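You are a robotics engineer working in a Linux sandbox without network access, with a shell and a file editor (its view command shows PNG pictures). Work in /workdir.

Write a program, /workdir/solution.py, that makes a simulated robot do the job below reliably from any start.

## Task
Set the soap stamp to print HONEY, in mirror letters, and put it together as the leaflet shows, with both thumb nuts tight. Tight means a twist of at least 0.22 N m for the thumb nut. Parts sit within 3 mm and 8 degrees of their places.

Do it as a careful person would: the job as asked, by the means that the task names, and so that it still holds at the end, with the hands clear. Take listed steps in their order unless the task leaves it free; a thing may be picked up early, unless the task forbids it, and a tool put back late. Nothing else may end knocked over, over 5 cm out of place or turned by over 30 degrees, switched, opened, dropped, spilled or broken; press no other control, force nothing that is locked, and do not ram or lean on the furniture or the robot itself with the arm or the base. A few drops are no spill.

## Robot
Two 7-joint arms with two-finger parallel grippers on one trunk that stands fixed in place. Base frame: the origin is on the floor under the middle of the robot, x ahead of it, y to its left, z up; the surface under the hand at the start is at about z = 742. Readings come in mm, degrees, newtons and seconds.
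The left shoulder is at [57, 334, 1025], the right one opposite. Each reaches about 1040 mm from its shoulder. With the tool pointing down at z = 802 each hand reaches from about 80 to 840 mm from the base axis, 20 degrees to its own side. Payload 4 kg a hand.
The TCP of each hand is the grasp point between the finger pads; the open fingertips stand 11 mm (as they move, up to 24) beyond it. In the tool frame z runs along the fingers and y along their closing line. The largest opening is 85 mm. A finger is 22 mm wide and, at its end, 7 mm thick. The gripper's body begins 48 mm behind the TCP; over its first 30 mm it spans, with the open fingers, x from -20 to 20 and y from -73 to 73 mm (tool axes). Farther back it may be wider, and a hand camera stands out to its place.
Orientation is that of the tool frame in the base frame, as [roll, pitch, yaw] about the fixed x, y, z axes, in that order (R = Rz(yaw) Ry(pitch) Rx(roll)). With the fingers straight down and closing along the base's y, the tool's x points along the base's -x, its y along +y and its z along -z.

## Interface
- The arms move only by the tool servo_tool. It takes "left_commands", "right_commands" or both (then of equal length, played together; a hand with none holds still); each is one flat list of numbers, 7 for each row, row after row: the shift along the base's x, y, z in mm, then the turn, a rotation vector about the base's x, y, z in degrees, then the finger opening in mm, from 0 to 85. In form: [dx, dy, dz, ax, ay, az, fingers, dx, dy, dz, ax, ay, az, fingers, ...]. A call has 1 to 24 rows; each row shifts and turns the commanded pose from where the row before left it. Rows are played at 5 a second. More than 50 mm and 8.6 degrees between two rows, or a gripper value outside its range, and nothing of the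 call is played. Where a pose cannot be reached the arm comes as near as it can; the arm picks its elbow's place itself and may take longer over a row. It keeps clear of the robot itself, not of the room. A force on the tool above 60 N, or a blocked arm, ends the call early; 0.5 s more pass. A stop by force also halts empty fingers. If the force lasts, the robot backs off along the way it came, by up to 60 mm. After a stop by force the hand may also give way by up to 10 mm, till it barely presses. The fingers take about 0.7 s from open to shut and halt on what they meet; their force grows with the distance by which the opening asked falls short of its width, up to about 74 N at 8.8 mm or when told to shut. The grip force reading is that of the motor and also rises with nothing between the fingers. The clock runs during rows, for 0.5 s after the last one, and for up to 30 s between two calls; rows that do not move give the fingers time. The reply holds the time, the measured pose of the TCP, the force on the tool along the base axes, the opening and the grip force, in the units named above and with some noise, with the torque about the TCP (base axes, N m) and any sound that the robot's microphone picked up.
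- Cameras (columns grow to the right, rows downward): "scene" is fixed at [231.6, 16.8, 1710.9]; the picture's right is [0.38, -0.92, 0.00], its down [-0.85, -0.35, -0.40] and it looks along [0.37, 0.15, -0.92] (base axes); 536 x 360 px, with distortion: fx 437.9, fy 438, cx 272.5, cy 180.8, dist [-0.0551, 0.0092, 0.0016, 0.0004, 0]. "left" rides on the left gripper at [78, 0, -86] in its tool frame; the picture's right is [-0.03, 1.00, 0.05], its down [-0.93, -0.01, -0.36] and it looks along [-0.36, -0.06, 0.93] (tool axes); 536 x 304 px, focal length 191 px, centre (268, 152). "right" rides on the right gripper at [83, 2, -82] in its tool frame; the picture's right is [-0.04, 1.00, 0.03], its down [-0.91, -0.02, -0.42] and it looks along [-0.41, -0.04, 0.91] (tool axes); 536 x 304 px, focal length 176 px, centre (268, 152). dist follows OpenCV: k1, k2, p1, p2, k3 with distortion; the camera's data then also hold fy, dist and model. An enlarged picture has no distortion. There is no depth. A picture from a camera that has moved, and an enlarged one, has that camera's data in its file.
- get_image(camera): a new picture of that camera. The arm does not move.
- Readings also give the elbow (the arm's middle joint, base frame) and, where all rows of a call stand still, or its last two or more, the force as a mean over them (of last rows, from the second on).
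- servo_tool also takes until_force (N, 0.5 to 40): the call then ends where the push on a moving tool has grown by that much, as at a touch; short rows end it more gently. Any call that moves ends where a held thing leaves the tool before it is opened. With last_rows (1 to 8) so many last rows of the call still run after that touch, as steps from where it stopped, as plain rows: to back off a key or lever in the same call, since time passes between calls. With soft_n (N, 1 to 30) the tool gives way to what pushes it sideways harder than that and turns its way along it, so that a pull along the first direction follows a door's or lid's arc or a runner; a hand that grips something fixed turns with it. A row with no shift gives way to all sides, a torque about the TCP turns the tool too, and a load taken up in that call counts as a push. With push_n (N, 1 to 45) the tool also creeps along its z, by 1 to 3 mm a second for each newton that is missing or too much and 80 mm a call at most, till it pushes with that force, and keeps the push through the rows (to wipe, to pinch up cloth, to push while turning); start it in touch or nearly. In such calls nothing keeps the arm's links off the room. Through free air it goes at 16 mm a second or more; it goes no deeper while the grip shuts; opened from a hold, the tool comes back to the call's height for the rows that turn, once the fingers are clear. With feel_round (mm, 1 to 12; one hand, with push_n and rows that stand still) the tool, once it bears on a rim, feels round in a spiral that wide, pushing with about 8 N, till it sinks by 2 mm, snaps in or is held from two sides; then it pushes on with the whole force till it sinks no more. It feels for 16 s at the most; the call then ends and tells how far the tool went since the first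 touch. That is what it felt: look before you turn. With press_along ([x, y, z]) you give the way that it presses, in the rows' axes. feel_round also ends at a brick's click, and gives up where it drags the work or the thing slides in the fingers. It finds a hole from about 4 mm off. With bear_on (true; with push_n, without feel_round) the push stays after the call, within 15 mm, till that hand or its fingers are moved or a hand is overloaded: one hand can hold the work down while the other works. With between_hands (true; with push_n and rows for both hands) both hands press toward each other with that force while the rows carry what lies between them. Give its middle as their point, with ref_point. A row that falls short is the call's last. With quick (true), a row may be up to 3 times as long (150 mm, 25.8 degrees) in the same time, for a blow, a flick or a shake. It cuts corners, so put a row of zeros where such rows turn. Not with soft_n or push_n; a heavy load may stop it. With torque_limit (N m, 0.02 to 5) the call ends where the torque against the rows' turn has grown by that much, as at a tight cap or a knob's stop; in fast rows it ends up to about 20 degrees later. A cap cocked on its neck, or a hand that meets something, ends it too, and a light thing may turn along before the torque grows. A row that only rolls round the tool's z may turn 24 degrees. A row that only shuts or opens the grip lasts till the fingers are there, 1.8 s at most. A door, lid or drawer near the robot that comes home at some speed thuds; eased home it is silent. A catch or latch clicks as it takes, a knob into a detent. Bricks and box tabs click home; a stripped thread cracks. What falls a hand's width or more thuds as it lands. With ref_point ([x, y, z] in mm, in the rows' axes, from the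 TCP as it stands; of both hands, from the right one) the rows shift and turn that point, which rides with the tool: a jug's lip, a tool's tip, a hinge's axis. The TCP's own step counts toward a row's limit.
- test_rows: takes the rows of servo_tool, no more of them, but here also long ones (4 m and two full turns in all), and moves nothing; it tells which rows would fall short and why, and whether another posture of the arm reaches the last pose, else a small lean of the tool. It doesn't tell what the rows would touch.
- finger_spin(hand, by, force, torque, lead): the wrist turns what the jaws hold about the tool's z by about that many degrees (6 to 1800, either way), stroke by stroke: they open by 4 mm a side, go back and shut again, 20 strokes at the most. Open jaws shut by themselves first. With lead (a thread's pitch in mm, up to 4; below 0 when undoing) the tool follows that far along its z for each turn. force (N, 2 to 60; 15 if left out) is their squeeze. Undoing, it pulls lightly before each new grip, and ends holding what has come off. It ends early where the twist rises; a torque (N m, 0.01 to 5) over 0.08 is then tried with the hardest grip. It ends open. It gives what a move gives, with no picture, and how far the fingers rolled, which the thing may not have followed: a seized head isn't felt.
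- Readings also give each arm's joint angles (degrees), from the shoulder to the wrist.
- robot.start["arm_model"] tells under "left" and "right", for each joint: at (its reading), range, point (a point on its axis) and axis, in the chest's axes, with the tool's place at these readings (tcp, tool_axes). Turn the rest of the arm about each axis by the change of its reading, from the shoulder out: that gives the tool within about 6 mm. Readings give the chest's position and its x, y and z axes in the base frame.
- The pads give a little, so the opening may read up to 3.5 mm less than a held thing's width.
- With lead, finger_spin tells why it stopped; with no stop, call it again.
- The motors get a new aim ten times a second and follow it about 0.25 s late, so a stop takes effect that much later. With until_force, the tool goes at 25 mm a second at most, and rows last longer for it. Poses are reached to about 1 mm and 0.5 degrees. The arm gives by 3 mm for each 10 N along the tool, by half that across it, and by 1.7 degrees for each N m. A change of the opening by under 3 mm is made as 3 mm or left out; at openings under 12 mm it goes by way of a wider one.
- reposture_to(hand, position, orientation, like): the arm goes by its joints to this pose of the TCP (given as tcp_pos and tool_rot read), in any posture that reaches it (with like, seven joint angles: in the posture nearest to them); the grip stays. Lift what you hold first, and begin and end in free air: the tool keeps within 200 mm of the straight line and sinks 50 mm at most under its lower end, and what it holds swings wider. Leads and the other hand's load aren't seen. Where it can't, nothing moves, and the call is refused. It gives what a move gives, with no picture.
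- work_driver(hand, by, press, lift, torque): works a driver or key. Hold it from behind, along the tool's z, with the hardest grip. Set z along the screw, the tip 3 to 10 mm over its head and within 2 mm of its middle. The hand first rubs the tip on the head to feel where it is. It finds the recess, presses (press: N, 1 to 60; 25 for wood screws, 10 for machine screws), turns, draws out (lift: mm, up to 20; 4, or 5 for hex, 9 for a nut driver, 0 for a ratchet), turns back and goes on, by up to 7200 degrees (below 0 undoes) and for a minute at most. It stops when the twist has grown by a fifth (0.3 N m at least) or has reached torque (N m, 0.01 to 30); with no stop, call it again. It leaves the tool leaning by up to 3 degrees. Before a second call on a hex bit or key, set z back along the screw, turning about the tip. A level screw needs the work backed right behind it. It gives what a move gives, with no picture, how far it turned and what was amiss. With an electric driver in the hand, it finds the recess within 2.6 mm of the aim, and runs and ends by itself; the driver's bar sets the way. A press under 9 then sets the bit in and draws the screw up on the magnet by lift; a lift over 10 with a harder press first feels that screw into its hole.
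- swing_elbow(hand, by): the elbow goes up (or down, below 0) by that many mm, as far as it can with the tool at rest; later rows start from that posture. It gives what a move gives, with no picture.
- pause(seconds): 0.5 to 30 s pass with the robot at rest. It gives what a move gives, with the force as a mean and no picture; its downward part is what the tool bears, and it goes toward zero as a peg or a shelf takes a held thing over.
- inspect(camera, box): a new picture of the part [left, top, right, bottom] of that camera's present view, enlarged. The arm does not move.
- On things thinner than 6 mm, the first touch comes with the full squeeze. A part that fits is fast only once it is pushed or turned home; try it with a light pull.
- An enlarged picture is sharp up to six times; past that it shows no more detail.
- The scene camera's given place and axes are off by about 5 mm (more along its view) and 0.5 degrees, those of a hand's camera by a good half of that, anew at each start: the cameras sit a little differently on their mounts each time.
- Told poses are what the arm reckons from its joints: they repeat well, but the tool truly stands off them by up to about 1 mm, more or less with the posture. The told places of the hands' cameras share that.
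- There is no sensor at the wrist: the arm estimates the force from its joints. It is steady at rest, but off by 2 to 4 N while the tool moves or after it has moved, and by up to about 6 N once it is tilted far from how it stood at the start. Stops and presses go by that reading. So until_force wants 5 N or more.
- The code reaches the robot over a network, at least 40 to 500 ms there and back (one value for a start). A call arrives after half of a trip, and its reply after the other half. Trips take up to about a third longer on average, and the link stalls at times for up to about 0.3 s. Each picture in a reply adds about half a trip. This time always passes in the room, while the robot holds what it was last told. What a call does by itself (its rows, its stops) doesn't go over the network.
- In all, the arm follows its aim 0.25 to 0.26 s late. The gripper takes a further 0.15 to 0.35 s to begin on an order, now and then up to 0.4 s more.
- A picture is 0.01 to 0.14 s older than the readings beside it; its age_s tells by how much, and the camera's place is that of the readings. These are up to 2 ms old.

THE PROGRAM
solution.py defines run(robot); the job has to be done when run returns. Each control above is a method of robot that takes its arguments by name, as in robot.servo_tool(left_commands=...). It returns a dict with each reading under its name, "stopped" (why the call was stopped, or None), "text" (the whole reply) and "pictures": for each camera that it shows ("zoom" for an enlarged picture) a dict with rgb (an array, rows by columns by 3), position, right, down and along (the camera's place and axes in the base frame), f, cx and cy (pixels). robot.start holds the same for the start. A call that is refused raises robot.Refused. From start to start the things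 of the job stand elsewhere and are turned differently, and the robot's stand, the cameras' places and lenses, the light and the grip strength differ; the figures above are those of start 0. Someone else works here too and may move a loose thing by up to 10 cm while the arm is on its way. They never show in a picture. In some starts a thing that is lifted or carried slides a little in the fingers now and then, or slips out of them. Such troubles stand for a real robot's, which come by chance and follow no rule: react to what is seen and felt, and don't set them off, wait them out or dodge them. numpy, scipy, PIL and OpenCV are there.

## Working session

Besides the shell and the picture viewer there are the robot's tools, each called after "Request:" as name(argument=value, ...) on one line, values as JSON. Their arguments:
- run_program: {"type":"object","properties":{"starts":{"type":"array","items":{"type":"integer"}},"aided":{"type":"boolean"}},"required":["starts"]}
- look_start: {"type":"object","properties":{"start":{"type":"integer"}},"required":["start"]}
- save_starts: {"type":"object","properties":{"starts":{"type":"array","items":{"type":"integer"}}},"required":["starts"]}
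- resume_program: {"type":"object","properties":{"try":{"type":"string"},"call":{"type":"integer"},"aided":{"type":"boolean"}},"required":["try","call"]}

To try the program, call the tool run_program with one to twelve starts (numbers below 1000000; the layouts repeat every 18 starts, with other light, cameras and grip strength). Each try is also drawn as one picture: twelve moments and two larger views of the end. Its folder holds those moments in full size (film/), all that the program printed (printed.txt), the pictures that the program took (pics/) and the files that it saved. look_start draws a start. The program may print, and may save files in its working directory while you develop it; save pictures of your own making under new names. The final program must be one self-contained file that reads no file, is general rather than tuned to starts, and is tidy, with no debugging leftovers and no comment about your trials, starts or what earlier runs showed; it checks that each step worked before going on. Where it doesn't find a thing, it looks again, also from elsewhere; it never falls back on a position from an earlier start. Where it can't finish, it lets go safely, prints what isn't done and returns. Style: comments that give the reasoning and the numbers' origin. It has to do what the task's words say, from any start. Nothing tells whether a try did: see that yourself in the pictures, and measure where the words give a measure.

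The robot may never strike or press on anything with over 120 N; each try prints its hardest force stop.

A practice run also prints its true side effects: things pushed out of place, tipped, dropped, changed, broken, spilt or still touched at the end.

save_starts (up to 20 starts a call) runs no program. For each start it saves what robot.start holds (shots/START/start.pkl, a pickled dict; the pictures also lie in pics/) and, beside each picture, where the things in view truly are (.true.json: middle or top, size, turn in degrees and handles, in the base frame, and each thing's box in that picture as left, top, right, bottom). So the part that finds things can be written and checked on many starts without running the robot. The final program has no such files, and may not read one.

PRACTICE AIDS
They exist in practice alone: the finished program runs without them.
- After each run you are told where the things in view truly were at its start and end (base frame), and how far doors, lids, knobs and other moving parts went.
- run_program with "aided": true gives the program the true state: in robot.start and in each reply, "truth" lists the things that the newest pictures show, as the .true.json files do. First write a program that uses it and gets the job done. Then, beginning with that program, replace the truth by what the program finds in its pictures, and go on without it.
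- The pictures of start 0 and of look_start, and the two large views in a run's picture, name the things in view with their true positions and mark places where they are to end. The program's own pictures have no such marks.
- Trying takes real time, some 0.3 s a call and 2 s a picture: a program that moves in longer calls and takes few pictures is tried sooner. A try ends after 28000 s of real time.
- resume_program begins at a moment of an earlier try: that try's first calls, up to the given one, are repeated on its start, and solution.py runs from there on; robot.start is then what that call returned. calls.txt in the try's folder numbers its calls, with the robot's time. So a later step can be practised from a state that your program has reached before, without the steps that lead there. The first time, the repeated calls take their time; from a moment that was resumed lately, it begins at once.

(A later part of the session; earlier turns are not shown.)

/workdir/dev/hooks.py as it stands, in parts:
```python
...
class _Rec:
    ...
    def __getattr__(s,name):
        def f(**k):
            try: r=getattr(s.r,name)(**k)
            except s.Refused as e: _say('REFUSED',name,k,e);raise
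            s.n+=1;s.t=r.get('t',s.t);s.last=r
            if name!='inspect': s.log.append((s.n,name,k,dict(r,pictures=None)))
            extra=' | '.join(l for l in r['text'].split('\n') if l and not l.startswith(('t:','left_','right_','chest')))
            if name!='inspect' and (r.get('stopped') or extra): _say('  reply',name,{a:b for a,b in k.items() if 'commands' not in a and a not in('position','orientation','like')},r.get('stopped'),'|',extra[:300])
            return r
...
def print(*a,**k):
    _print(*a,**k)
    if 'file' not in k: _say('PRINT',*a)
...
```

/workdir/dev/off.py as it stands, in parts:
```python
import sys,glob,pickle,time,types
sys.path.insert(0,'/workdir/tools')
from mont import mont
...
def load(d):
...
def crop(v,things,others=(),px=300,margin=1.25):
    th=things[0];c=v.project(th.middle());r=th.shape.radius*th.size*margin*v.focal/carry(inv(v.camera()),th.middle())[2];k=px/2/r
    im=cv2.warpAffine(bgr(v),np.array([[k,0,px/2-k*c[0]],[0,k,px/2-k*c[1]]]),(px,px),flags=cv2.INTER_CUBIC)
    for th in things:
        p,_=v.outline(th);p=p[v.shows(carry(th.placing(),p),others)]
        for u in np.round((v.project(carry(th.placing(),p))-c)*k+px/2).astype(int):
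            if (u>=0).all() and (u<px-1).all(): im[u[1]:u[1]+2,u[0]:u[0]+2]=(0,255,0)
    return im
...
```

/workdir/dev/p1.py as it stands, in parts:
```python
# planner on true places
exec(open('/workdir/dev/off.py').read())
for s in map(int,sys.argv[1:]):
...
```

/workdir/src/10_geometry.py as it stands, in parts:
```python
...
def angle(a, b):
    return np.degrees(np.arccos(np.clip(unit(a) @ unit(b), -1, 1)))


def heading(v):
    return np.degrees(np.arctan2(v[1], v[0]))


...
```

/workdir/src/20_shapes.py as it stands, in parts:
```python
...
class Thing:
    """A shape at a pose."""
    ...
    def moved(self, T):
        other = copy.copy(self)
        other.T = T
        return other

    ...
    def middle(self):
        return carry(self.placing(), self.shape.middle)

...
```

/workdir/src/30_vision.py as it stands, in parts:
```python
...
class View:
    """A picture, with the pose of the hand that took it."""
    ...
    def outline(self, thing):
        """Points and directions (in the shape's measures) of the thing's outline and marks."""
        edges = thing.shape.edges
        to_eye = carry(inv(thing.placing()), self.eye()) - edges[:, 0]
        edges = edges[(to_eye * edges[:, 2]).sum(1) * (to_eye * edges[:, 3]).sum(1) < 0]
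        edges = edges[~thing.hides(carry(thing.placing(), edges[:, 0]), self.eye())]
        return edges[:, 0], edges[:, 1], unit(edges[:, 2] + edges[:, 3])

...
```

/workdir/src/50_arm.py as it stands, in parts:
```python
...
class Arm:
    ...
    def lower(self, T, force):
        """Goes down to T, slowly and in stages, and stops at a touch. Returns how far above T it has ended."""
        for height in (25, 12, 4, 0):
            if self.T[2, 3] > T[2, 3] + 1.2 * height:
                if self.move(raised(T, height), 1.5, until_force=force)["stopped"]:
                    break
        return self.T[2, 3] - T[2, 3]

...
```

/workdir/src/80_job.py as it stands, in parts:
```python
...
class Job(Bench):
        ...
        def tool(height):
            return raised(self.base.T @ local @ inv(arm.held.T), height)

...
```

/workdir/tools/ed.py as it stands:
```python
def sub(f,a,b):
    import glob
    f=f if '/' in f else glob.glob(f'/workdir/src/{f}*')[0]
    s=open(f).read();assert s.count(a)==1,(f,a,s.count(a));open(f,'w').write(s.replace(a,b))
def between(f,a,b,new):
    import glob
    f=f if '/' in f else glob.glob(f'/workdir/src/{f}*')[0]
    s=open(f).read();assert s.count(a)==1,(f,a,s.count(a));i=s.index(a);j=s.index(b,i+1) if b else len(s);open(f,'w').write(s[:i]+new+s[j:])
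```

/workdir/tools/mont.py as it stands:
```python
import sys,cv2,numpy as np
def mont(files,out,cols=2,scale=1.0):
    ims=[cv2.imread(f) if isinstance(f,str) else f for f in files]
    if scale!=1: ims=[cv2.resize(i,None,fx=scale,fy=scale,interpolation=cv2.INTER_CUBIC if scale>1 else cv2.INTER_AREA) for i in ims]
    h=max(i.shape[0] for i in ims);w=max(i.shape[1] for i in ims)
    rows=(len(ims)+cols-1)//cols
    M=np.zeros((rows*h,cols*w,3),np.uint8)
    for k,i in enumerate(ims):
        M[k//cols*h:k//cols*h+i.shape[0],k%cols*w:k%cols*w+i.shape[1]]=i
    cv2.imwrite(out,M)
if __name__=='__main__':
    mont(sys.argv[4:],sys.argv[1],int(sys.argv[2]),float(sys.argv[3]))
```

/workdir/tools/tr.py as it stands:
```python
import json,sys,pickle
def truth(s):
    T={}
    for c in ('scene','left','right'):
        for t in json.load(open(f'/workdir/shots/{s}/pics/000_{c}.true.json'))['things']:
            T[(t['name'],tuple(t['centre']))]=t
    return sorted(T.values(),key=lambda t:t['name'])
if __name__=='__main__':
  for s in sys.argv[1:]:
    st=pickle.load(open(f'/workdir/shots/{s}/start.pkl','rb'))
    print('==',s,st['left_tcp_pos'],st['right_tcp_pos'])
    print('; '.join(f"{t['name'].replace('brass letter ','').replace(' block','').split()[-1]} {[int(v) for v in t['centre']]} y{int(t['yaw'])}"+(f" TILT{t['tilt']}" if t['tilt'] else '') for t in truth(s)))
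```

```bash
cd /workdir && head -1 runs/012_start0/log.txt; tail -n +20 runs/012_start0/log.txt | cut -c1-250; tail -n 8 runs/012_start2/log.txt | cut -c1-250; grep SHORT runs/012_start2/log.txt
```

```text
[2 12 v-1]   reply servo_tool {} None | left joints allow a turn about the tool's z of: [290.0, -120.0]
    nut [ 457.8 -153.5  754.1] y-31.3 t44.4 s0.62
    spacer [635.6  10.3 749.1] y0.7 t1.8 s0.71
    spacer [528.8 -71.1 757.5] y0.2 t0.6 s0.69
    E [508.  253.5 759.4] y67.8 t0.9 s0.55
    Y [553.7 253.1 758.9] y101.8 t3.4 s0.48
    N [538.  325.3 767.3] y79.1 t0.8 s0.40
    L [545.3 365.2 767.4] y80.1 t0.8 s0.38
    O [626.5 329.7 767. ] y80.1 t0.5 s0.37
    H [680.  386.7 766.8] y153.4 t1.0 s0.37
    K [552.7 405.3 767.1] y-100.0 t0.5 s0.31
[165 124 v17] PLAN left Y [553.7 253.1 758.9] y101.8 t3.4 s0.48 -> Y [576.4 164.3 772.7] y-90.6 t0.0 s0.00 w16.2 tilt 3/0 tip [ 0.   0.  22.5] final
[167 162 v17]   reply servo_tool {} None | left joints allow a turn about the tool's z of: [150.0, -290.0]
[168 163 v17]   reply servo_tool {} None | left joints allow a turn about the tool's z of: [150.0, -290.0]
[169 164 v17]   reply servo_tool {} None | left joints allow a turn about the tool's z of: [150.0, -290.0]
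[170 165 v17]   reply servo_tool {} None | left joints allow a turn about the tool's z of: [150.0, -290.0]
[171 166 v17]   reply servo_tool {} None | left joints allow a turn about the tool's z of: [150.0, -290.0]
[172 167 v17]   reply servo_tool {} None | left joints allow a turn about the tool's z of: [150.0, -290.0]
[174 168 v18]   SEEN Y [553.2 254.1 758.9] y101.3 t3.4 s0.58
[175 170 v18]   reply servo_tool {} None | left joints allow a turn about the tool's z of: [150.0, -290.0]
[176 171 v18]   reply servo_tool {} None | left joints allow a turn about the tool's z of: [150.0, -290.0]
[177 172 v18]   reply servo_tool {} None | left joints allow a turn about the tool's z of: [150.0, -290.0]
[178 172 v18]   reply servo_tool {} None | left joints allow a turn about the tool's z of: [150.0, -290.0]
[179 173 v18]   reply servo_tool {} None | left joints allow a turn about the tool's z of: [150.0, -290.0]
[181 175 v19]   SEEN Y [553.2 254.4 758.9] y101.3 t3.4 s0.57
[182 176 v19]   reply servo_tool {} None | left joints allow a turn about the tool's z of: [150.0, -290.0]
[183 180 v19]   reply servo_tool {'until_force': 8} None | left joints allow a turn about the tool's z of: [150.0, -290.0]
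[184 183 v19]   reply servo_tool {'until_force': 8} None | left joints allow a turn about the tool's z of: [150.0, -290.0]
[185 185 v19]   reply servo_tool {'until_force': 8} None | left joints allow a turn about the tool's z of: [150.0, -290.0]
[186 186 v19]   reply servo_tool {'until_force': 8} None | left joints allow a turn about the tool's z of: [150.0, -290.0]
[187 188 v19]   reply servo_tool {} None | left joints allow a turn about the tool's z of: [150.0, -290.0]
[189 189 v20]   LOAD d [ 0.28 -0.04  0.    1.61 -1.61 -0.04] mid [-0.27  0.07 28.84] s0.43 w16.1/16.2
[190 193 v20]   reply servo_tool {} None | left joints allow a turn about the tool's z of: [150.0, -290.0]
[192 204 v20]   reply servo_tool {} None | left joints allow a turn about the tool's z of: [330.0, -110.0]
[193 205 v20]   reply servo_tool {} None | left joints allow a turn about the tool's z of: [330.0, -110.0]
[194 206 v20]   reply servo_tool {} None | left joints allow a turn about the tool's z of: [330.0, -110.0]
[195 207 v20]   reply servo_tool {} None | left joints allow a turn about the tool's z of: [330.0, -110.0]
[196 208 v20]   reply servo_tool {} None | left joints allow a turn about the tool's z of: [330.0, -110.0]
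[199 209 v21]   LOAD d [ 0.05 -0.05 -0.    0.1  -0.84 -0.15] mid [-0.22  0.02 28.84] s0.40 w16.1/16.2
[199 209 v21]   BASE d [-0.05  0.26 -0.01 -0.05]
[200 211 v21]   reply servo_tool {} None | left joints allow a turn about the tool's z of: [330.0, -110.0]
[201 212 v21]   reply servo_tool {} None | left joints allow a turn about the tool's z of: [330.0, -110.0]
[202 213 v21]   reply servo_tool {} None | left joints allow a turn about the tool's z of: [330.0, -110.0]
[203 214 v21]   reply servo_tool {} None | left joints allow a turn about the tool's z of: [330.0, -110.0]
[204 214 v21]   reply servo_tool {} None | left joints allow a turn about the tool's z of: [330.0, -110.0]
[208 216 v22]   LOAD d [ 0.14  0.   -0.    0.04 -0.75  0.17] mid [-0.08  0.02 28.84] s0.44 w16.1/16.2
[208 216 v22]   BASE d [ 0.02 -0.06 -0.    0.04]
[209 217 v22]   reply servo_tool {} None | left joints allow a turn about the tool's z of: [330.0, -110.0]
[210 218 v22]   reply servo_tool {} None | left joints allow a turn about the tool's z of: [330.0, -110.0]
[211 219 v22]   reply servo_tool {} None | left joints allow a turn about the tool's z of: [330.0, -110.0]
[212 220 v22]   reply servo_tool {} None | left joints allow a turn about the tool's z of: [330.0, -110.0]
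[213 221 v22]   reply servo_tool {} None | left joints allow a turn about the tool's z of: [330.0, -110.0]
[214 222 v22]   reply servo_tool {'until_force': 12} None | left joints allow a turn about the tool's z of: [330.0, -110.0]
[215 224 v22]   reply servo_tool {'until_force': 12} None | left joints allow a turn about the tool's z of: [330.0, -110.0]
[216 225 v22]   reply servo_tool {'until_force': 12} None | left joints allow a turn about the tool's z of: [330.0, -110.0]
[216 225 v22] SHORT -0.10421504180624197 entry 8.104750586635822 [ 0.19 -0.55 -0.1  -0.09  0.27  0.15] [-1.8 -4.3  5.6]
[219 229 v23]   reply servo_tool {} None | left joints allow a turn about the tool's z of: [330.0, -110.0]
[220 231 v23]   reply servo_tool {} None | left joints allow a turn about the tool's z of: [330.0, -110.0]
[222 232 v24] PLAN left E [508.  253.5 759.4] y67.8 t0.9 s0.55 -> E [576.2 149.3 772.7] y-90.6 t0.0 s0.00 w16.2 tilt 1/0 tip [ 4.7  0.  22.5] final
[224 246 v24]   reply servo_tool {} None | left joints allow a turn about the tool's z of: [130.0, -340.0]
[226 247 v25]   SEEN E [508.3 254.3 759.4] y68.2 t0.9 s0.56
[227 249 v25]   reply servo_tool {} None | left joints allow a turn about the tool's z of: [130.0, -330.0]
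[228 250 v25]   reply servo_tool {} None | left joints allow a turn about the tool's z of: [130.0, -330.0]
[229 250 v25]   reply servo_tool {} None | left joints allow a turn about the tool's z of: [130.0, -330.0]
[230 251 v25]   reply servo_tool {} None | left joints allow a turn about the tool's z of: [130.0, -330.0]
[231 252 v25]   reply servo_tool {} None | left joints allow a turn about the tool's z of: [130.0, -330.0]
[233 253 v26]   SEEN E [508.4 254.4 759.4] y68.3 t0.9 s0.62
[234 255 v26]   reply servo_tool {} None | left joints allow a turn about the tool's z of: [130.0, -330.0]
[235 259 v26]   reply servo_tool {'until_force': 8} None | left joints allow a turn about the tool's z of: [130.0, -330.0]
[236 262 v26]   reply servo_tool {'until_force': 8} None | left joints allow a turn about the tool's z of: [130.0, -330.0]
[237 263 v26]   reply servo_tool {'until_force': 8} None | left joints allow a turn about the tool's z of: [130.0, -330.0]
[238 265 v26]   reply servo_tool {'until_force': 8} None | left joints allow a turn about the tool's z of: [130.0, -330.0]
[239 267 v26]   reply servo_tool {} None | left joints allow a turn about the tool's z of: [130.0, -330.0]
[241 268 v27]   LOAD d [ 0.27 -0.57 -0.   -0.99 -2.75  0.22] mid [ 5.62  0.1  28.48] s0.38 w16.3/16.2
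[242 272 v27]   reply servo_tool {} None | left joints allow a turn about the tool's z of: [130.0, -330.0]
[244 284 v27]   reply servo_tool {} None | left joints allow a turn about the tool's z of: [330.0, -100.0]
[245 285 v27]   reply servo_tool {} None | left joints allow a turn about the tool's z of: [330.0, -100.0]
[246 286 v27]   reply servo_tool {} None | left joints allow a turn about the tool's z of: [330.0, -100.0]
[247 287 v27]   reply servo_tool {} None | left joints allow a turn about the tool's z of: [330.0, -100.0]
[248 288 v27]   reply servo_tool {} None | left joints allow a turn about the tool's z of: [330.0, -100.0]
[252 289 v28]   LOAD d [-0.06 -0.03 -0.   -0.72 -0.57  0.18] mid [ 5.56  0.06 28.48] s0.47 w16.3/16.2
[252 289 v28]   BASE d [ 0.   -0.31  0.   -0.05]
[253 291 v28]   reply servo_tool {} None | left joints allow a turn about the tool's z of: [330.0, -100.0]
[257 293 v29]   LOAD d [ 0.12 -0.02 -0.   -0.12  0.3   0.78] mid [ 5.67  0.04 28.48] s0.43 w16.3/16.2
[257 293 v29]   BASE d [ 0.    0.3  -0.01  0.04]
[258 294 v29]   reply servo_tool {} None | left joints allow a turn about the tool's z of: [330.0, -100.0]
[259 295 v29]   reply servo_tool {} None | left joints allow a turn about the tool's z of: [330.0, -100.0]
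[260 296 v29]   reply servo_tool {} None | left joints allow a turn about the tool's z of: [330.0, -100.0]
[261 297 v29]   reply servo_tool {} None | left joints allow a turn about the tool's z of: [330.0, -100.0]
[262 298 v29]   reply servo_tool {} None | left joints allow a turn about the tool's z of: [330.0, -100.0]
[263 300 v29]   reply servo_tool {'until_force': 12} None | left joints allow a turn about the tool's z of: [330.0, -100.0]
[264 301 v29]   reply servo_tool {'until_force': 12} None | left joints allow a turn about the tool's z of: [330.0, -100.0]
[264 301 v29] SHORT -0.018881780315041397 entry 8.104750586635822 [ 0.   -0.1  -0.02 -0.14 -0.24  0.03] [-1.8  0.4  7. ]
[267 304 v30]   reply servo_tool {} None | left joints allow a turn about the tool's z of: [330.0, -100.0]
[268 306 v30]   reply servo_tool {} None | left joints allow a turn about the tool's z of: [330.0, -100.0]
[270 308 v31] PLAN left N [538.  325.3 767.3] y79.1 t0.8 s0.40 -> N [576.  134.1 772.7] y-90.7 t0.0 s0.00 w16.2 tilt 1/0 tip [ 4.7  0.  22.5] final
[272 321 v31]   reply servo_tool {} None | left joints allow a turn about the tool's z of: [130.0, -330.0]
[273 322 v31]   reply servo_tool {} None | left joints allow a turn about the tool's z of: [130.0, -330.0]
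[274 323 v31]   reply servo_tool {} None | left joints allow a turn about the tool's z of: [130.0, -330.0]
[275 324 v31]   reply servo_tool {} None | left joints allow a turn about the tool's z of: [130.0, -330.0]
[276 325 v31]   reply servo_tool {} None | left joints allow a turn about the tool's z of: [130.0, -330.0]
[277 326 v31]   reply servo_tool {} None | left joints allow a turn about the tool's z of: [130.0, -330.0]
[279 327 v32]   SEEN N [538.5 326.3 767.3] y79.7 t0.8 s0.48
[280 328 v32]   reply servo_tool {} None | left joints allow a turn about the tool's z of: [130.0, -330.0]
[281 329 v32]   reply servo_tool {} None | left joints allow a turn about the tool's z of: [130.0, -330.0]
[282 330 v32]   reply servo_tool {} None | left joints allow a turn about the tool's z of: [130.0, -330.0]
[283 331 v32]   reply servo_tool {} None | left joints allow a turn about the tool's z of: [130.0, -330.0]
[284 332 v32]   reply servo_tool {} None | left joints allow a turn about the tool's z of: [130.0, -330.0]
[286 333 v33]   SEEN N [538.3 326.4 767.3] y79.5 t0.8 s0.53
[287 335 v33]   reply servo_tool {} None | left joints allow a turn about the tool's z of: [130.0, -330.0]
[288 339 v33]   reply servo_tool {'until_force': 8} None | left joints allow a turn about the tool's z of: [130.0, -330.0]
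[289 341 v33]   reply servo_tool {'until_force': 8} None | left joints allow a turn about the tool's z of: [130.0, -330.0]
[290 343 v33]   reply servo_tool {'until_force': 8} None | left joints allow a turn about the tool's z of: [130.0, -330.0]
[291 344 v33]   reply servo_tool {'until_force': 8} None | left joints allow a turn about the tool's z of: [130.0, -330.0]
[292 346 v33]   reply servo_tool {} None | left joints allow a turn about the tool's z of: [130.0, -330.0]
[294 347 v34]   LOAD d [ 0.45  0.18 -0.   -1.45 -0.33  0.28] mid [ 4.91 -0.11 28.93] s0.44 w16.1/16.2
[295 351 v34]   reply servo_tool {} None | left joints allow a turn about the tool's z of: [130.0, -330.0]
[297 363 v34]   reply servo_tool {} None | left joints allow a turn about the tool's z of: [330.0, -100.0]
[298 364 v34]   reply servo_tool {} None | left joints allow a turn about the tool's z of: [330.0, -100.0]
[299 365 v34]   reply servo_tool {} None | left joints allow a turn about the tool's z of: [330.0, -100.0]
[300 365 v34]   reply servo_tool {} None | left joints allow a turn about the tool's z of: [330.0, -100.0]
[301 366 v34]   reply servo_tool {} None | left joints allow a turn about the tool's z of: [330.0, -100.0]
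[305 368 v35]   LOAD d [ 1.27  0.04  0.    0.28 -0.29  0.93] mid [ 6.18 -0.07 28.93] s0.37 w16.1/16.2
[305 368 v35]   BASE d [ 0.   -0.08  0.01  0.03]
[306 370 v35]   reply servo_tool {} None | left joints allow a turn about the tool's z of: [330.0, -100.0]
[307 371 v35]   reply servo_tool {} None | left joints allow a turn about the tool's z of: [330.0, -100.0]
[312 372 v36]   LOAD d [-1.04 -0.14 -0.    0.28 -0.04  1.12] mid [ 5.14 -0.21 28.93] s0.51 w16.1/16.2
[312 372 v36]   BASE d [-0.01  0.15 -0.02  0.01]
[313 374 v36]   reply servo_tool {} None | left joints allow a turn about the tool's z of: [330.0, -100.0]
[314 375 v36]   reply servo_tool {} None | left joints allow a turn about the tool's z of: [330.0, -100.0]
[315 376 v36]   reply servo_tool {} None | left joints allow a turn about the tool's z of: [330.0, -100.0]
[316 377 v36]   reply servo_tool {} None | left joints allow a turn about the tool's z of: [330.0, -100.0]
[317 378 v36]   reply servo_tool {} None | left joints allow a turn about the tool's z of: [330.0, -100.0]
[318 379 v36]   reply servo_tool {'until_force': 12} None | left joints allow a turn about the tool's z of: [330.0, -100.0]
[319 381 v36]   reply servo_tool {'until_force': 12} None | left joints allow a turn about the tool's z of: [330.0, -100.0]
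[320 382 v36]   reply servo_tool {'until_force': 12} None | left joints allow a turn about the tool's z of: [330.0, -100.0]
[320 382 v36] SHORT -0.4531417653287235 entry 8.104750586635822 [-0.26  0.39 -0.45 -0.24 -0.18  0.08] [-2.4  1.   7.8]
[323 386 v37]   reply servo_tool {} None | left joints allow a turn about the tool's z of: [330.0, -100.0]
[324 388 v37]   reply servo_tool {} None | left joints allow a turn about the tool's z of: [330.0, -100.0]
[326 389 v38] PLAN left O [626.5 329.7 767. ] y80.1 t0.5 s0.37 -> O [575.9 119.  772.7] y89.4 t0.0 s0.00 w16.2 tilt 1/0 tip [-4.7  0.  22.5] final
[328 402 v38]   reply servo_tool {} None | left joints allow a turn about the tool's z of: [110.0, -310.0]
[329 403 v38]   reply servo_tool {} None | left joints allow a turn about the tool's z of: [110.0, -310.0]
[330 404 v38]   reply servo_tool {} None | left joints allow a turn about the tool's z of: [110.0, -310.0]
[331 405 v38]   reply servo_tool {} None | left joints allow a turn about the tool's z of: [110.0, -310.0]
[332 406 v38]   reply servo_tool {} None | left joints allow a turn about the tool's z of: [110.0, -310.0]
[333 407 v38]   reply servo_tool {} None | left joints allow a turn about the tool's z of: [110.0, -310.0]
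[335 408 v39]   SEEN O [626.7 330.9 767. ] y79.4 t0.5 s0.62
[336 410 v39]   reply servo_tool {} None | left joints allow a turn about the tool's z of: [110.0, -310.0]
[337 410 v39]   reply servo_tool {} None | left joints allow a turn about the tool's z of: [110.0, -310.0]
[338 411 v39]   reply servo_tool {} None | left joints allow a turn about the tool's z of: [110.0, -310.0]
[339 412 v39]   reply servo_tool {} None | left joints allow a turn about the tool's z of: [110.0, -310.0]
[341 413 v40]   SEEN O [626.6 330.9 767. ] y79.4 t0.5 s0.60
[342 415 v40]   reply servo_tool {} None | left joints allow a turn about the tool's z of: [110.0, -310.0]
[343 419 v40]   reply servo_tool {'until_force': 8} None | left joints allow a turn about the tool's z of: [110.0, -310.0]
[344 422 v40]   reply servo_tool {'until_force': 8} None | left joints allow a turn about the tool's z of: [110.0, -310.0]
[345 424 v40]   reply servo_tool {'until_force': 8} None | left joints allow a turn about the tool's z of: [110.0, -310.0]
[346 425 v40]   reply servo_tool {'until_force': 8} None | left joints allow a turn about the tool's z of: [110.0, -310.0]
[347 427 v40]   reply servo_tool {} None | left joints allow a turn about the tool's z of: [110.0, -310.0]
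[349 428 v41]   LOAD d [ 0.13 -0.11  0.   -1.16  0.35 -0.64] mid [-4.85 -0.29 28.62] s0.35 w16.1/16.2
[350 432 v41]   reply servo_tool {} None | left joints allow a turn about the tool's z of: [110.0, -310.0]
[352 435 v41]   reply servo_tool {} None | left joints allow a turn about the tool's z of: [140.0, -280.0]
[353 436 v41]   reply servo_tool {} None | left joints allow a turn about the tool's z of: [140.0, -280.0]
[354 437 v41]   reply servo_tool {} None | left joints allow a turn about the tool's z of: [140.0, -280.0]
[355 438 v41]   reply servo_tool {} None | left joints allow a turn about the tool's z of: [140.0, -280.0]
[356 438 v41]   reply servo_tool {} None | left joints allow a turn about the tool's z of: [140.0, -280.0]
[359 440 v42]   LOAD d [ 2.15  0.11  0.   -0.76 -1.11 -0.81] mid [-2.7  -0.18 28.62] s0.15 w16.1/16.2
[359 440 v42]   BASE d [ 0.38  0.8  -0.01 -0.05]
[360 442 v42]   reply servo_tool {} None | left joints allow a turn about the tool's z of: [150.0, -280.0]
[361 443 v42]   reply servo_tool {} None | left joints allow a turn about the tool's z of: [150.0, -280.0]
[362 444 v42]   reply servo_tool {} None | left joints allow a turn about the tool's z of: [140.0, -280.0]
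[363 445 v42]   reply servo_tool {} None | left joints allow a turn about the tool's z of: [150.0, -280.0]
[364 446 v42]   reply servo_tool {} None | left joints allow a turn about the tool's z of: [150.0, -280.0]
[368 447 v43]   LOAD d [-0.15  0.52 -0.   -1.65  3.22  0.73] mid [-2.84  0.34 28.62] s0.23 w16.1/16.2
[368 447 v43]   BASE d [-0.06 -0.12 -0.04  0.  ]
[369 448 v43]   reply servo_tool {} None | left joints allow a turn about the tool's z of: [150.0, -280.0]
[370 449 v43]   reply servo_tool {} None | left joints allow a turn about the tool's z of: [150.0, -280.0]
[371 450 v43]   reply servo_tool {} None | left joints allow a turn about the tool's z of: [150.0, -280.0]
[372 451 v43]   reply servo_tool {} None | left joints allow a turn about the tool's z of: [150.0, -280.0]
[373 452 v43]   reply servo_tool {} None | left joints allow a turn about the tool's z of: [150.0, -280.0]
[374 453 v43]   reply servo_tool {'until_force': 12} None | left joints allow a turn about the tool's z of: [150.0, -280.0]
[375 455 v43]   reply servo_tool {'until_force': 12} stopped in row 7 (left hand): the force on the tool changed by as much as was asked; the commanded pose now lies on the row's line, as far along as the tool got | left joints allow a turn about the
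[375 455 v43] SHORT 7.213274512761814 entry 8.104750586635822 [ 0.04  0.3   7.21 -0.04 -0.12  0.02] [ 0.7 -4.1  0.2]
[377 456 v44] PRINT the letter block did not go in
[377 456 v44] END real 418 cpu 71
[461 552 v54]   SEEN spacer [ 524.2 -179.3  746. ] y13.0 t1.7 s0.16
[462 554 v54]   reply servo_tool {} None | right joints allow a turn about the tool's z of: [360.0, -50.0]
[463 557 v54]   reply servo_tool {'until_force': 8} None | right joints allow a turn about the tool's z of: [360.0, -50.0]
[464 559 v54]   reply servo_tool {'until_force': 8} None | right joints allow a turn about the tool's z of: [360.0, -50.0]
[465 560 v54]   reply servo_tool {'until_force': 8} None | right joints allow a turn about the tool's z of: [360.0, -50.0]
[466 562 v54]   reply servo_tool {} None | right joints allow a turn about the tool's z of: [360.0, -50.0]
[466 562 v54] PRINT the fingers did not close squarely on the spacer
[466 562 v54] END real 459 cpu 56
[210 216 v22] SHORT 0.6891646714364015 entry 7.520265752375519 [-0.16 -0.39  0.69 -0.33  0.17 -0.15] [-1.8 -1.7  8. ]
[268 285 v29] SHORT -0.41896114226312875 entry 7.520265752375519 [-0.22 -0.1  -0.42  0.03 -0.01 -0.1 ] [-2.6  0.6  5.1]
[326 361 v36] SHORT 1.7313583129628114 entry 7.520265752375519 [-0.24 -0.05  1.73 -0.03 -0.29  0.01] [-3.5  3.4  9.6]
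[385 436 v43] SHORT 0.8958321287581157 entry 7.520265752375519 [-0.28 -0.21  0.9  -0.53  0.35  0.03] [-2.1  1.2 11.6]
[442 514 v50] SHORT 0.21774377758390528 entry 7.520265752375519 [ 0.64  0.08  0.22 -0.09  0.13  0.17] [-0.7  0.5  7. ]
```

```bash
cd /workdir
python - <<'E'
import sys;sys.path.insert(0,'/workdir/tools')
from ed import *
sub('/workdir/dev/hooks.py',"('t:','left_','right_','chest')","('t:','left_','right_','chest','stopped','left joints allow','right joints allow')")
sub('/workdir/dev/hooks.py',"r.get('stopped'),'|',extra[:300])","(r.get('stopped') or '').replace('the force on the tool changed by as much as was asked','force').split('; the commanded')[0],'|',extra[:300])")
sub('/workdir/dev/off.py',"p,_=v.outline(th)","p=v.outline(th)[0]")
open('/workdir/dev/off.py','a').write('''
def th(p):
    if not p: return None
    t=Thing(globals()[p[0]],p[1],p[2]);t.letter,t.score=p[3:];return t
def rawviews(run):
    f=open(f'/workdir/runs/{run}/views.pkl','rb');out=[]
    while True:
        try: out.append(pickle.load(f))
        except Exception: return out
def mkview(c):
    a=types.SimpleNamespace(name=c['arm'],T=c['T'],width=c['width'],mount=c['mount'],palette=c['palette'],held=th(c['held']))
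    v=View(a,np.float32(cv2.imdecode(c['rgb'],1)[...,::-1]),c['focal'],c['centre'])
    v.things=[th(p) for p in c['things']];v.held=a.held;v.load=a.held and a.held.moved(a.T@a.held.T);v.where=c['where'];v.n=c['n'];v.table=c['table'];v.mounted=c['mounted']
    return v
def label(im,s): cv2.putText(im,str(s),(4,16),0,.5,(0,255,255),1);return im
SN={v:k for k,v in list(globals().items()) if isinstance(v,Shape)}
def ds(t): return '%s %s y%.1f t%.1f s%.2f'%(t.letter or SN[t.shape].lower(),t.middle().round(1),heading(t.T[:,0]),angle(t.T[:3,2],Z),t.score)
''')
E
cat > dev/v1.py <<'E'
exec(open('/workdir/dev/off.py').read())
R=rawviews('012_start0');ims=[]
h=mkview(R[42]).held
for i in (41,42,43,44,34,35,36,37):
    v=mkview(R[i])
    if i==34: h=mkview(R[35]).held
    ims.append(label(crop(v,[h.moved(v.tool@h.T)],px=380,margin=1.3),i))
mont(ims,'/workdir/pics/a.png',4)
s,l=pickle.load(open('/workdir/runs/012_start16/rec.pkl','rb'))
r=l[-1][3];print([k for k in r]);print([t for t in r['truth']['things'] if 'nut' in t['name']] if isinstance(r['truth'],dict) else [t for t in r['truth'] if 'nut' in str(t)])
E
python dev/v1.py
```

```text
['stopped', 'text', 't', 'left_tcp_pos', 'left_tool_rot', 'left_wrist_force', 'left_mean force', 'left_torque', 'left_gripper_width', 'left_grasp_force', 'left_joint angles', 'left_elbow', 'right_tcp_pos', 'right_tool_rot', 'right_wrist_force', 'right_mean force', 'right_torque', 'right_gripper_width', 'right_grasp_force', 'right_joint angles', 'right_elbow', 'chest position', 'chest axes', 'truth', 'pictures']
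[{'name': 'thumb nut', 'centre': [650.0, 87.0, 799.0], 'size': [29.0, 29.0, 15.0], 'yaw': -135.0, 'tilt': 0, 'foot_top_z': [791.0, 807.0]}, {'name': 'thumb nut', 'centre': [520.0, 33.0, 799.0], 'size': [29.0, 29.0, 15.0], 'yaw': -50.0, 'tilt': 0, 'foot_top_z': [791.0, 807.0]}]
```

View /workdir/pics/a.png

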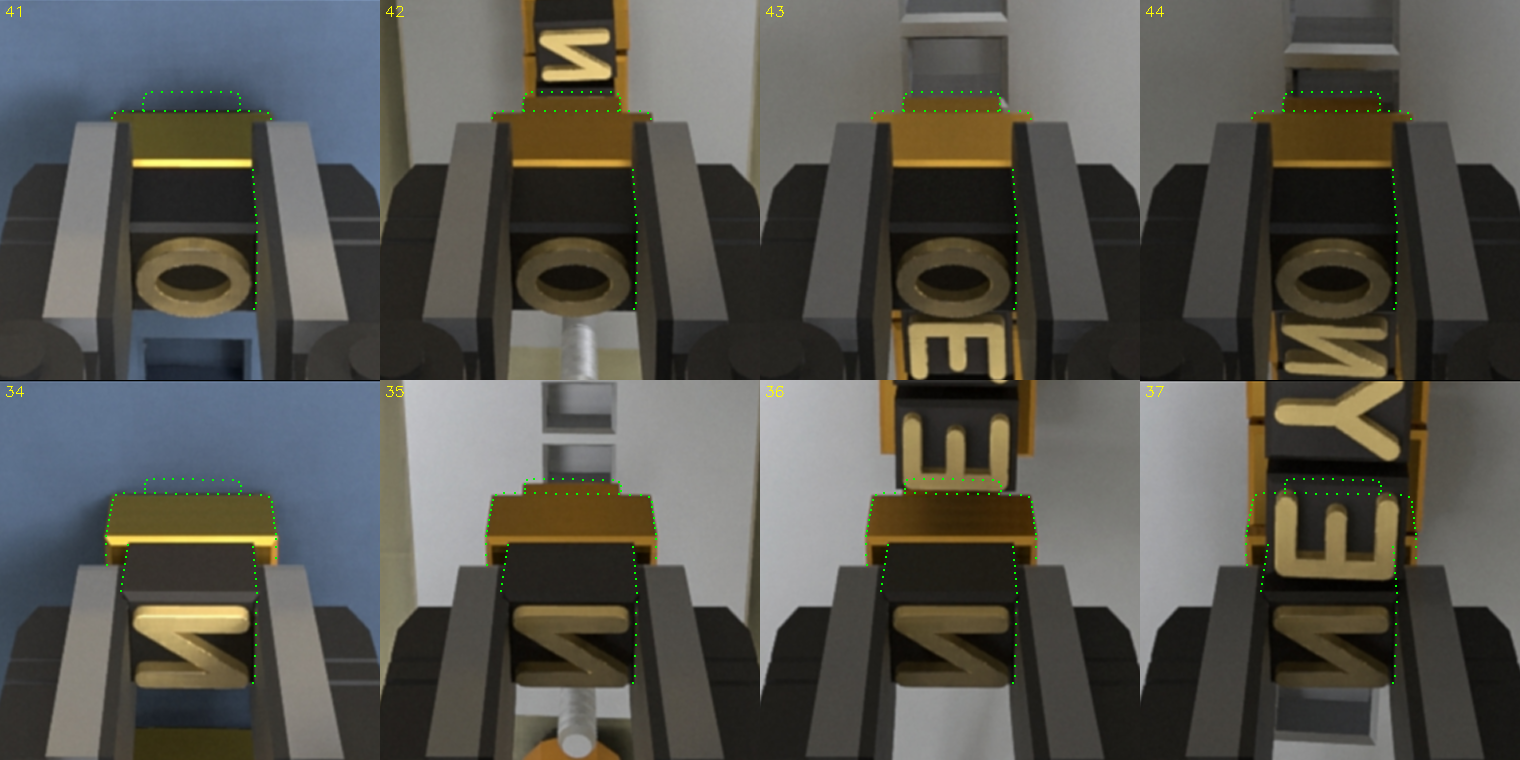

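```bash
cd /workdir && grep -v 'None | .* joints allow\|^right\|^fingers\|SEEN' runs/012_start16/log.txt | awk -F'[[ ]' '$2>430 && $2<765' | cut -c1-170
```

```text
[431 532 v52] PLAN left spacer [ 564.5 -120.4  756.8] y46.0 t2.1 s0.67 -> spacer [649.8  85.5 768.4] y-157.4 t0.0 s0.00 w19.0 tilt 2/0 tip [0.  0.  2.8] final
[454 566 v55]   LOAD d [-0.48 -0.18  0.    1.44  1.27  0.06] mid [ 0.05  0.1  20.72] s0.49 w18.6/19.0
[461 580 v56]   LOAD d [-0.1   0.13  0.    0.42  0.2  -0.17] mid [-0.05  0.23 20.72] s0.58 w18.6/19.0
[461 580 v56]   BASE d [-1.08 -0.65 -0.    0.16]
[466 584 v57]   LOAD d [-0.12 -0.03  0.    0.28 -0.49 -0.12] mid [-0.17  0.2  20.72] s0.52 w18.6/19.0
[466 584 v57]   BASE d [ 0.06  0.06 -0.01 -0.06]
[475 599 v57] SHORT 0.3356091574665925 entry 37.96507555423533 [ 0.39 -0.16  0.34  0.32 -0.21  0.01] [2.5 1.8 9.1]
[481 605 v59] PLAN right spacer [ 537.  -180.7  756.5] y0.2 t0.9 s0.65 -> spacer [519.2  30.8 768.4] y-157.3 t0.0 s0.00 w19.0 tilt 1/0 tip [0.  0.  2.8] final
[500 641 v62]   LOAD d [-0.17  0.07  0.    0.39  0.46  0.3 ] mid [ 0.25  0.07 21.03] s0.53 w18.6/19.0
[511 659 v63]   LOAD d [-0.1   0.05  0.    1.2   0.56 -0.09] mid [ 0.15  0.12 21.03] s0.73 w18.6/19.0
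[511 659 v63]   BASE d [ 0.66  0.36 -0.01 -0.08]
[520 666 v64]   LOAD d [ 0.01  0.01  0.    0.83  0.27 -0.27] mid [ 0.17  0.13 21.03] s0.73 w18.6/19.0
[520 666 v64]   BASE d [ 0.66  0.04 -0.01 -0.02]
[529 680 v64] SHORT -0.1657403361350589 entry 37.96507555423533 [-0.03  0.35 -0.17  0.17 -0.51 -0.08] [-1.  -0.1  5.5]
[535 687 v66] PLAN right clamp [ 712.6 -179.2  767.9] y73.7 t0.0 s0.52 -> clamp [585.3  58.3 779.7] y-157.4 t0.0 s0.00 w47.5 tilt 7/7 tip [25.5  0.   0.2] final
[569 716 v69]   LOAD d [-0.14 -0.12 -0.04  0.36 -0.18 -0.11] mid [24.69 -0.13 12.79] s0.41 w47.5/47.5
[580 728 v70]   LOAD d [ 0.03  0.01 -0.03 -0.04 -0.01  0.  ] mid [24.72 -0.12 12.75] s0.46 w47.5/47.5
[580 728 v70]   BASE d [0. 0. 0. 0.]
[594 736 v71]   LOAD d [ 0.03  0.01 -0.03 -0.03  0.03  0.02] mid [24.75 -0.11 12.73] s0.42 w47.5/47.5
[594 736 v71]   BASE d [0. 0. 0. 0.]
[603 750 v71] SHORT -0.729948506010146 entry 25.626425999108847 [ 0.25  0.15 -0.73  0.19  0.04 -0.09] [-2.7  0.7  4.3]
[618 759 v73] PLAN right guide [ 654.7 -125.   760.3] y92.9 t2.0 s0.77 -> guide [639.6  81.  789.7] y22.6 t0.0 s0.00 w34.2 tilt 2/0 tip [-12.3   0.    7.1] final
[644 791 v76]   LOAD d [-0.22 -0.73  0.    0.13  1.32 -0.1 ] mid [ 0.53 -0.   20.33] s0.80 w33.8/34.2
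[654 806 v77]   LOAD d [-0.05  0.02  0.   -0.3   0.33 -0.09] mid [ 0.48  0.02 20.34] s0.76 w33.8/34.2
[654 806 v77]   BASE d [ 1.3   0.54 -0.02  0.2 ]
[662 813 v78]   LOAD d [ 0.04  0.    0.01 -0.09 -0.23 -0.03] mid [ 0.52  0.02 20.34] s0.71 w33.8/34.2
[662 813 v78]   BASE d [ 0.72  0.21 -0.01 -0.03]
[670 824 v78] SHORT 1.268810406421153 entry 19.93166466597355 [-0.82  0.39  1.27  0.05 -0.25  0.29] [-8.5 -1.5  7.6]
[678 830 v80] PLAN right guide [ 626.4 -237.5  760.2] y-85.7 t1.0 s0.73 -> guide [533.   36.3 789.7] y-157.2 t0.0 s0.00 w34.2 tilt 1/0 tip [-12.3   0.    7.1] final
[700 860 v83]   LOAD d [-0.29 -0.54  0.    0.49  0.11  0.22] mid [-1.41  0.01 21.41] s0.80 w33.8/34.2
[711 875 v84]   LOAD d [-0.04  0.01  0.01 -0.09  0.25 -0.08] mid [-1.45  0.02 21.41] s0.81 w33.8/34.2
[711 875 v84]   BASE d [0. 0. 0. 0.]
[720 882 v85]   LOAD d [ 0.01 -0.01  0.    0.01  0.01 -0.03] mid [-1.44  0.02 21.42] s0.82 w33.8/34.2
[720 882 v85]   BASE d [0. 0. 0. 0.]
[728 894 v85]   reply servo_tool {'until_force': 12} stopped in row 5 (right hand): the force on the tool changed by as much as was asked; the commanded pose now lies on 
[728 894 v85] SHORT 0.10627106222420935 entry 19.93166466597355 [-1.    0.04  0.11 -0.07  0.05  0.15] [-3.7  0.2  0. ]
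[734 900 v87] PLAN left nut [643.1 -68.8 758.1] y-4.6 t1.0 s0.73 -> nut [652.   86.3 798.2] y-157.2 t0.0 s0.00 w27.5 tilt 1/0 tip [0.  0.  7.6] final
[758 940 v90]   LOAD d [-0.18 -0.23  0.01 -0.15  1.12 -0.75] mid [-0.56 -0.06 23.38] s0.68 w27.7/27.5
```

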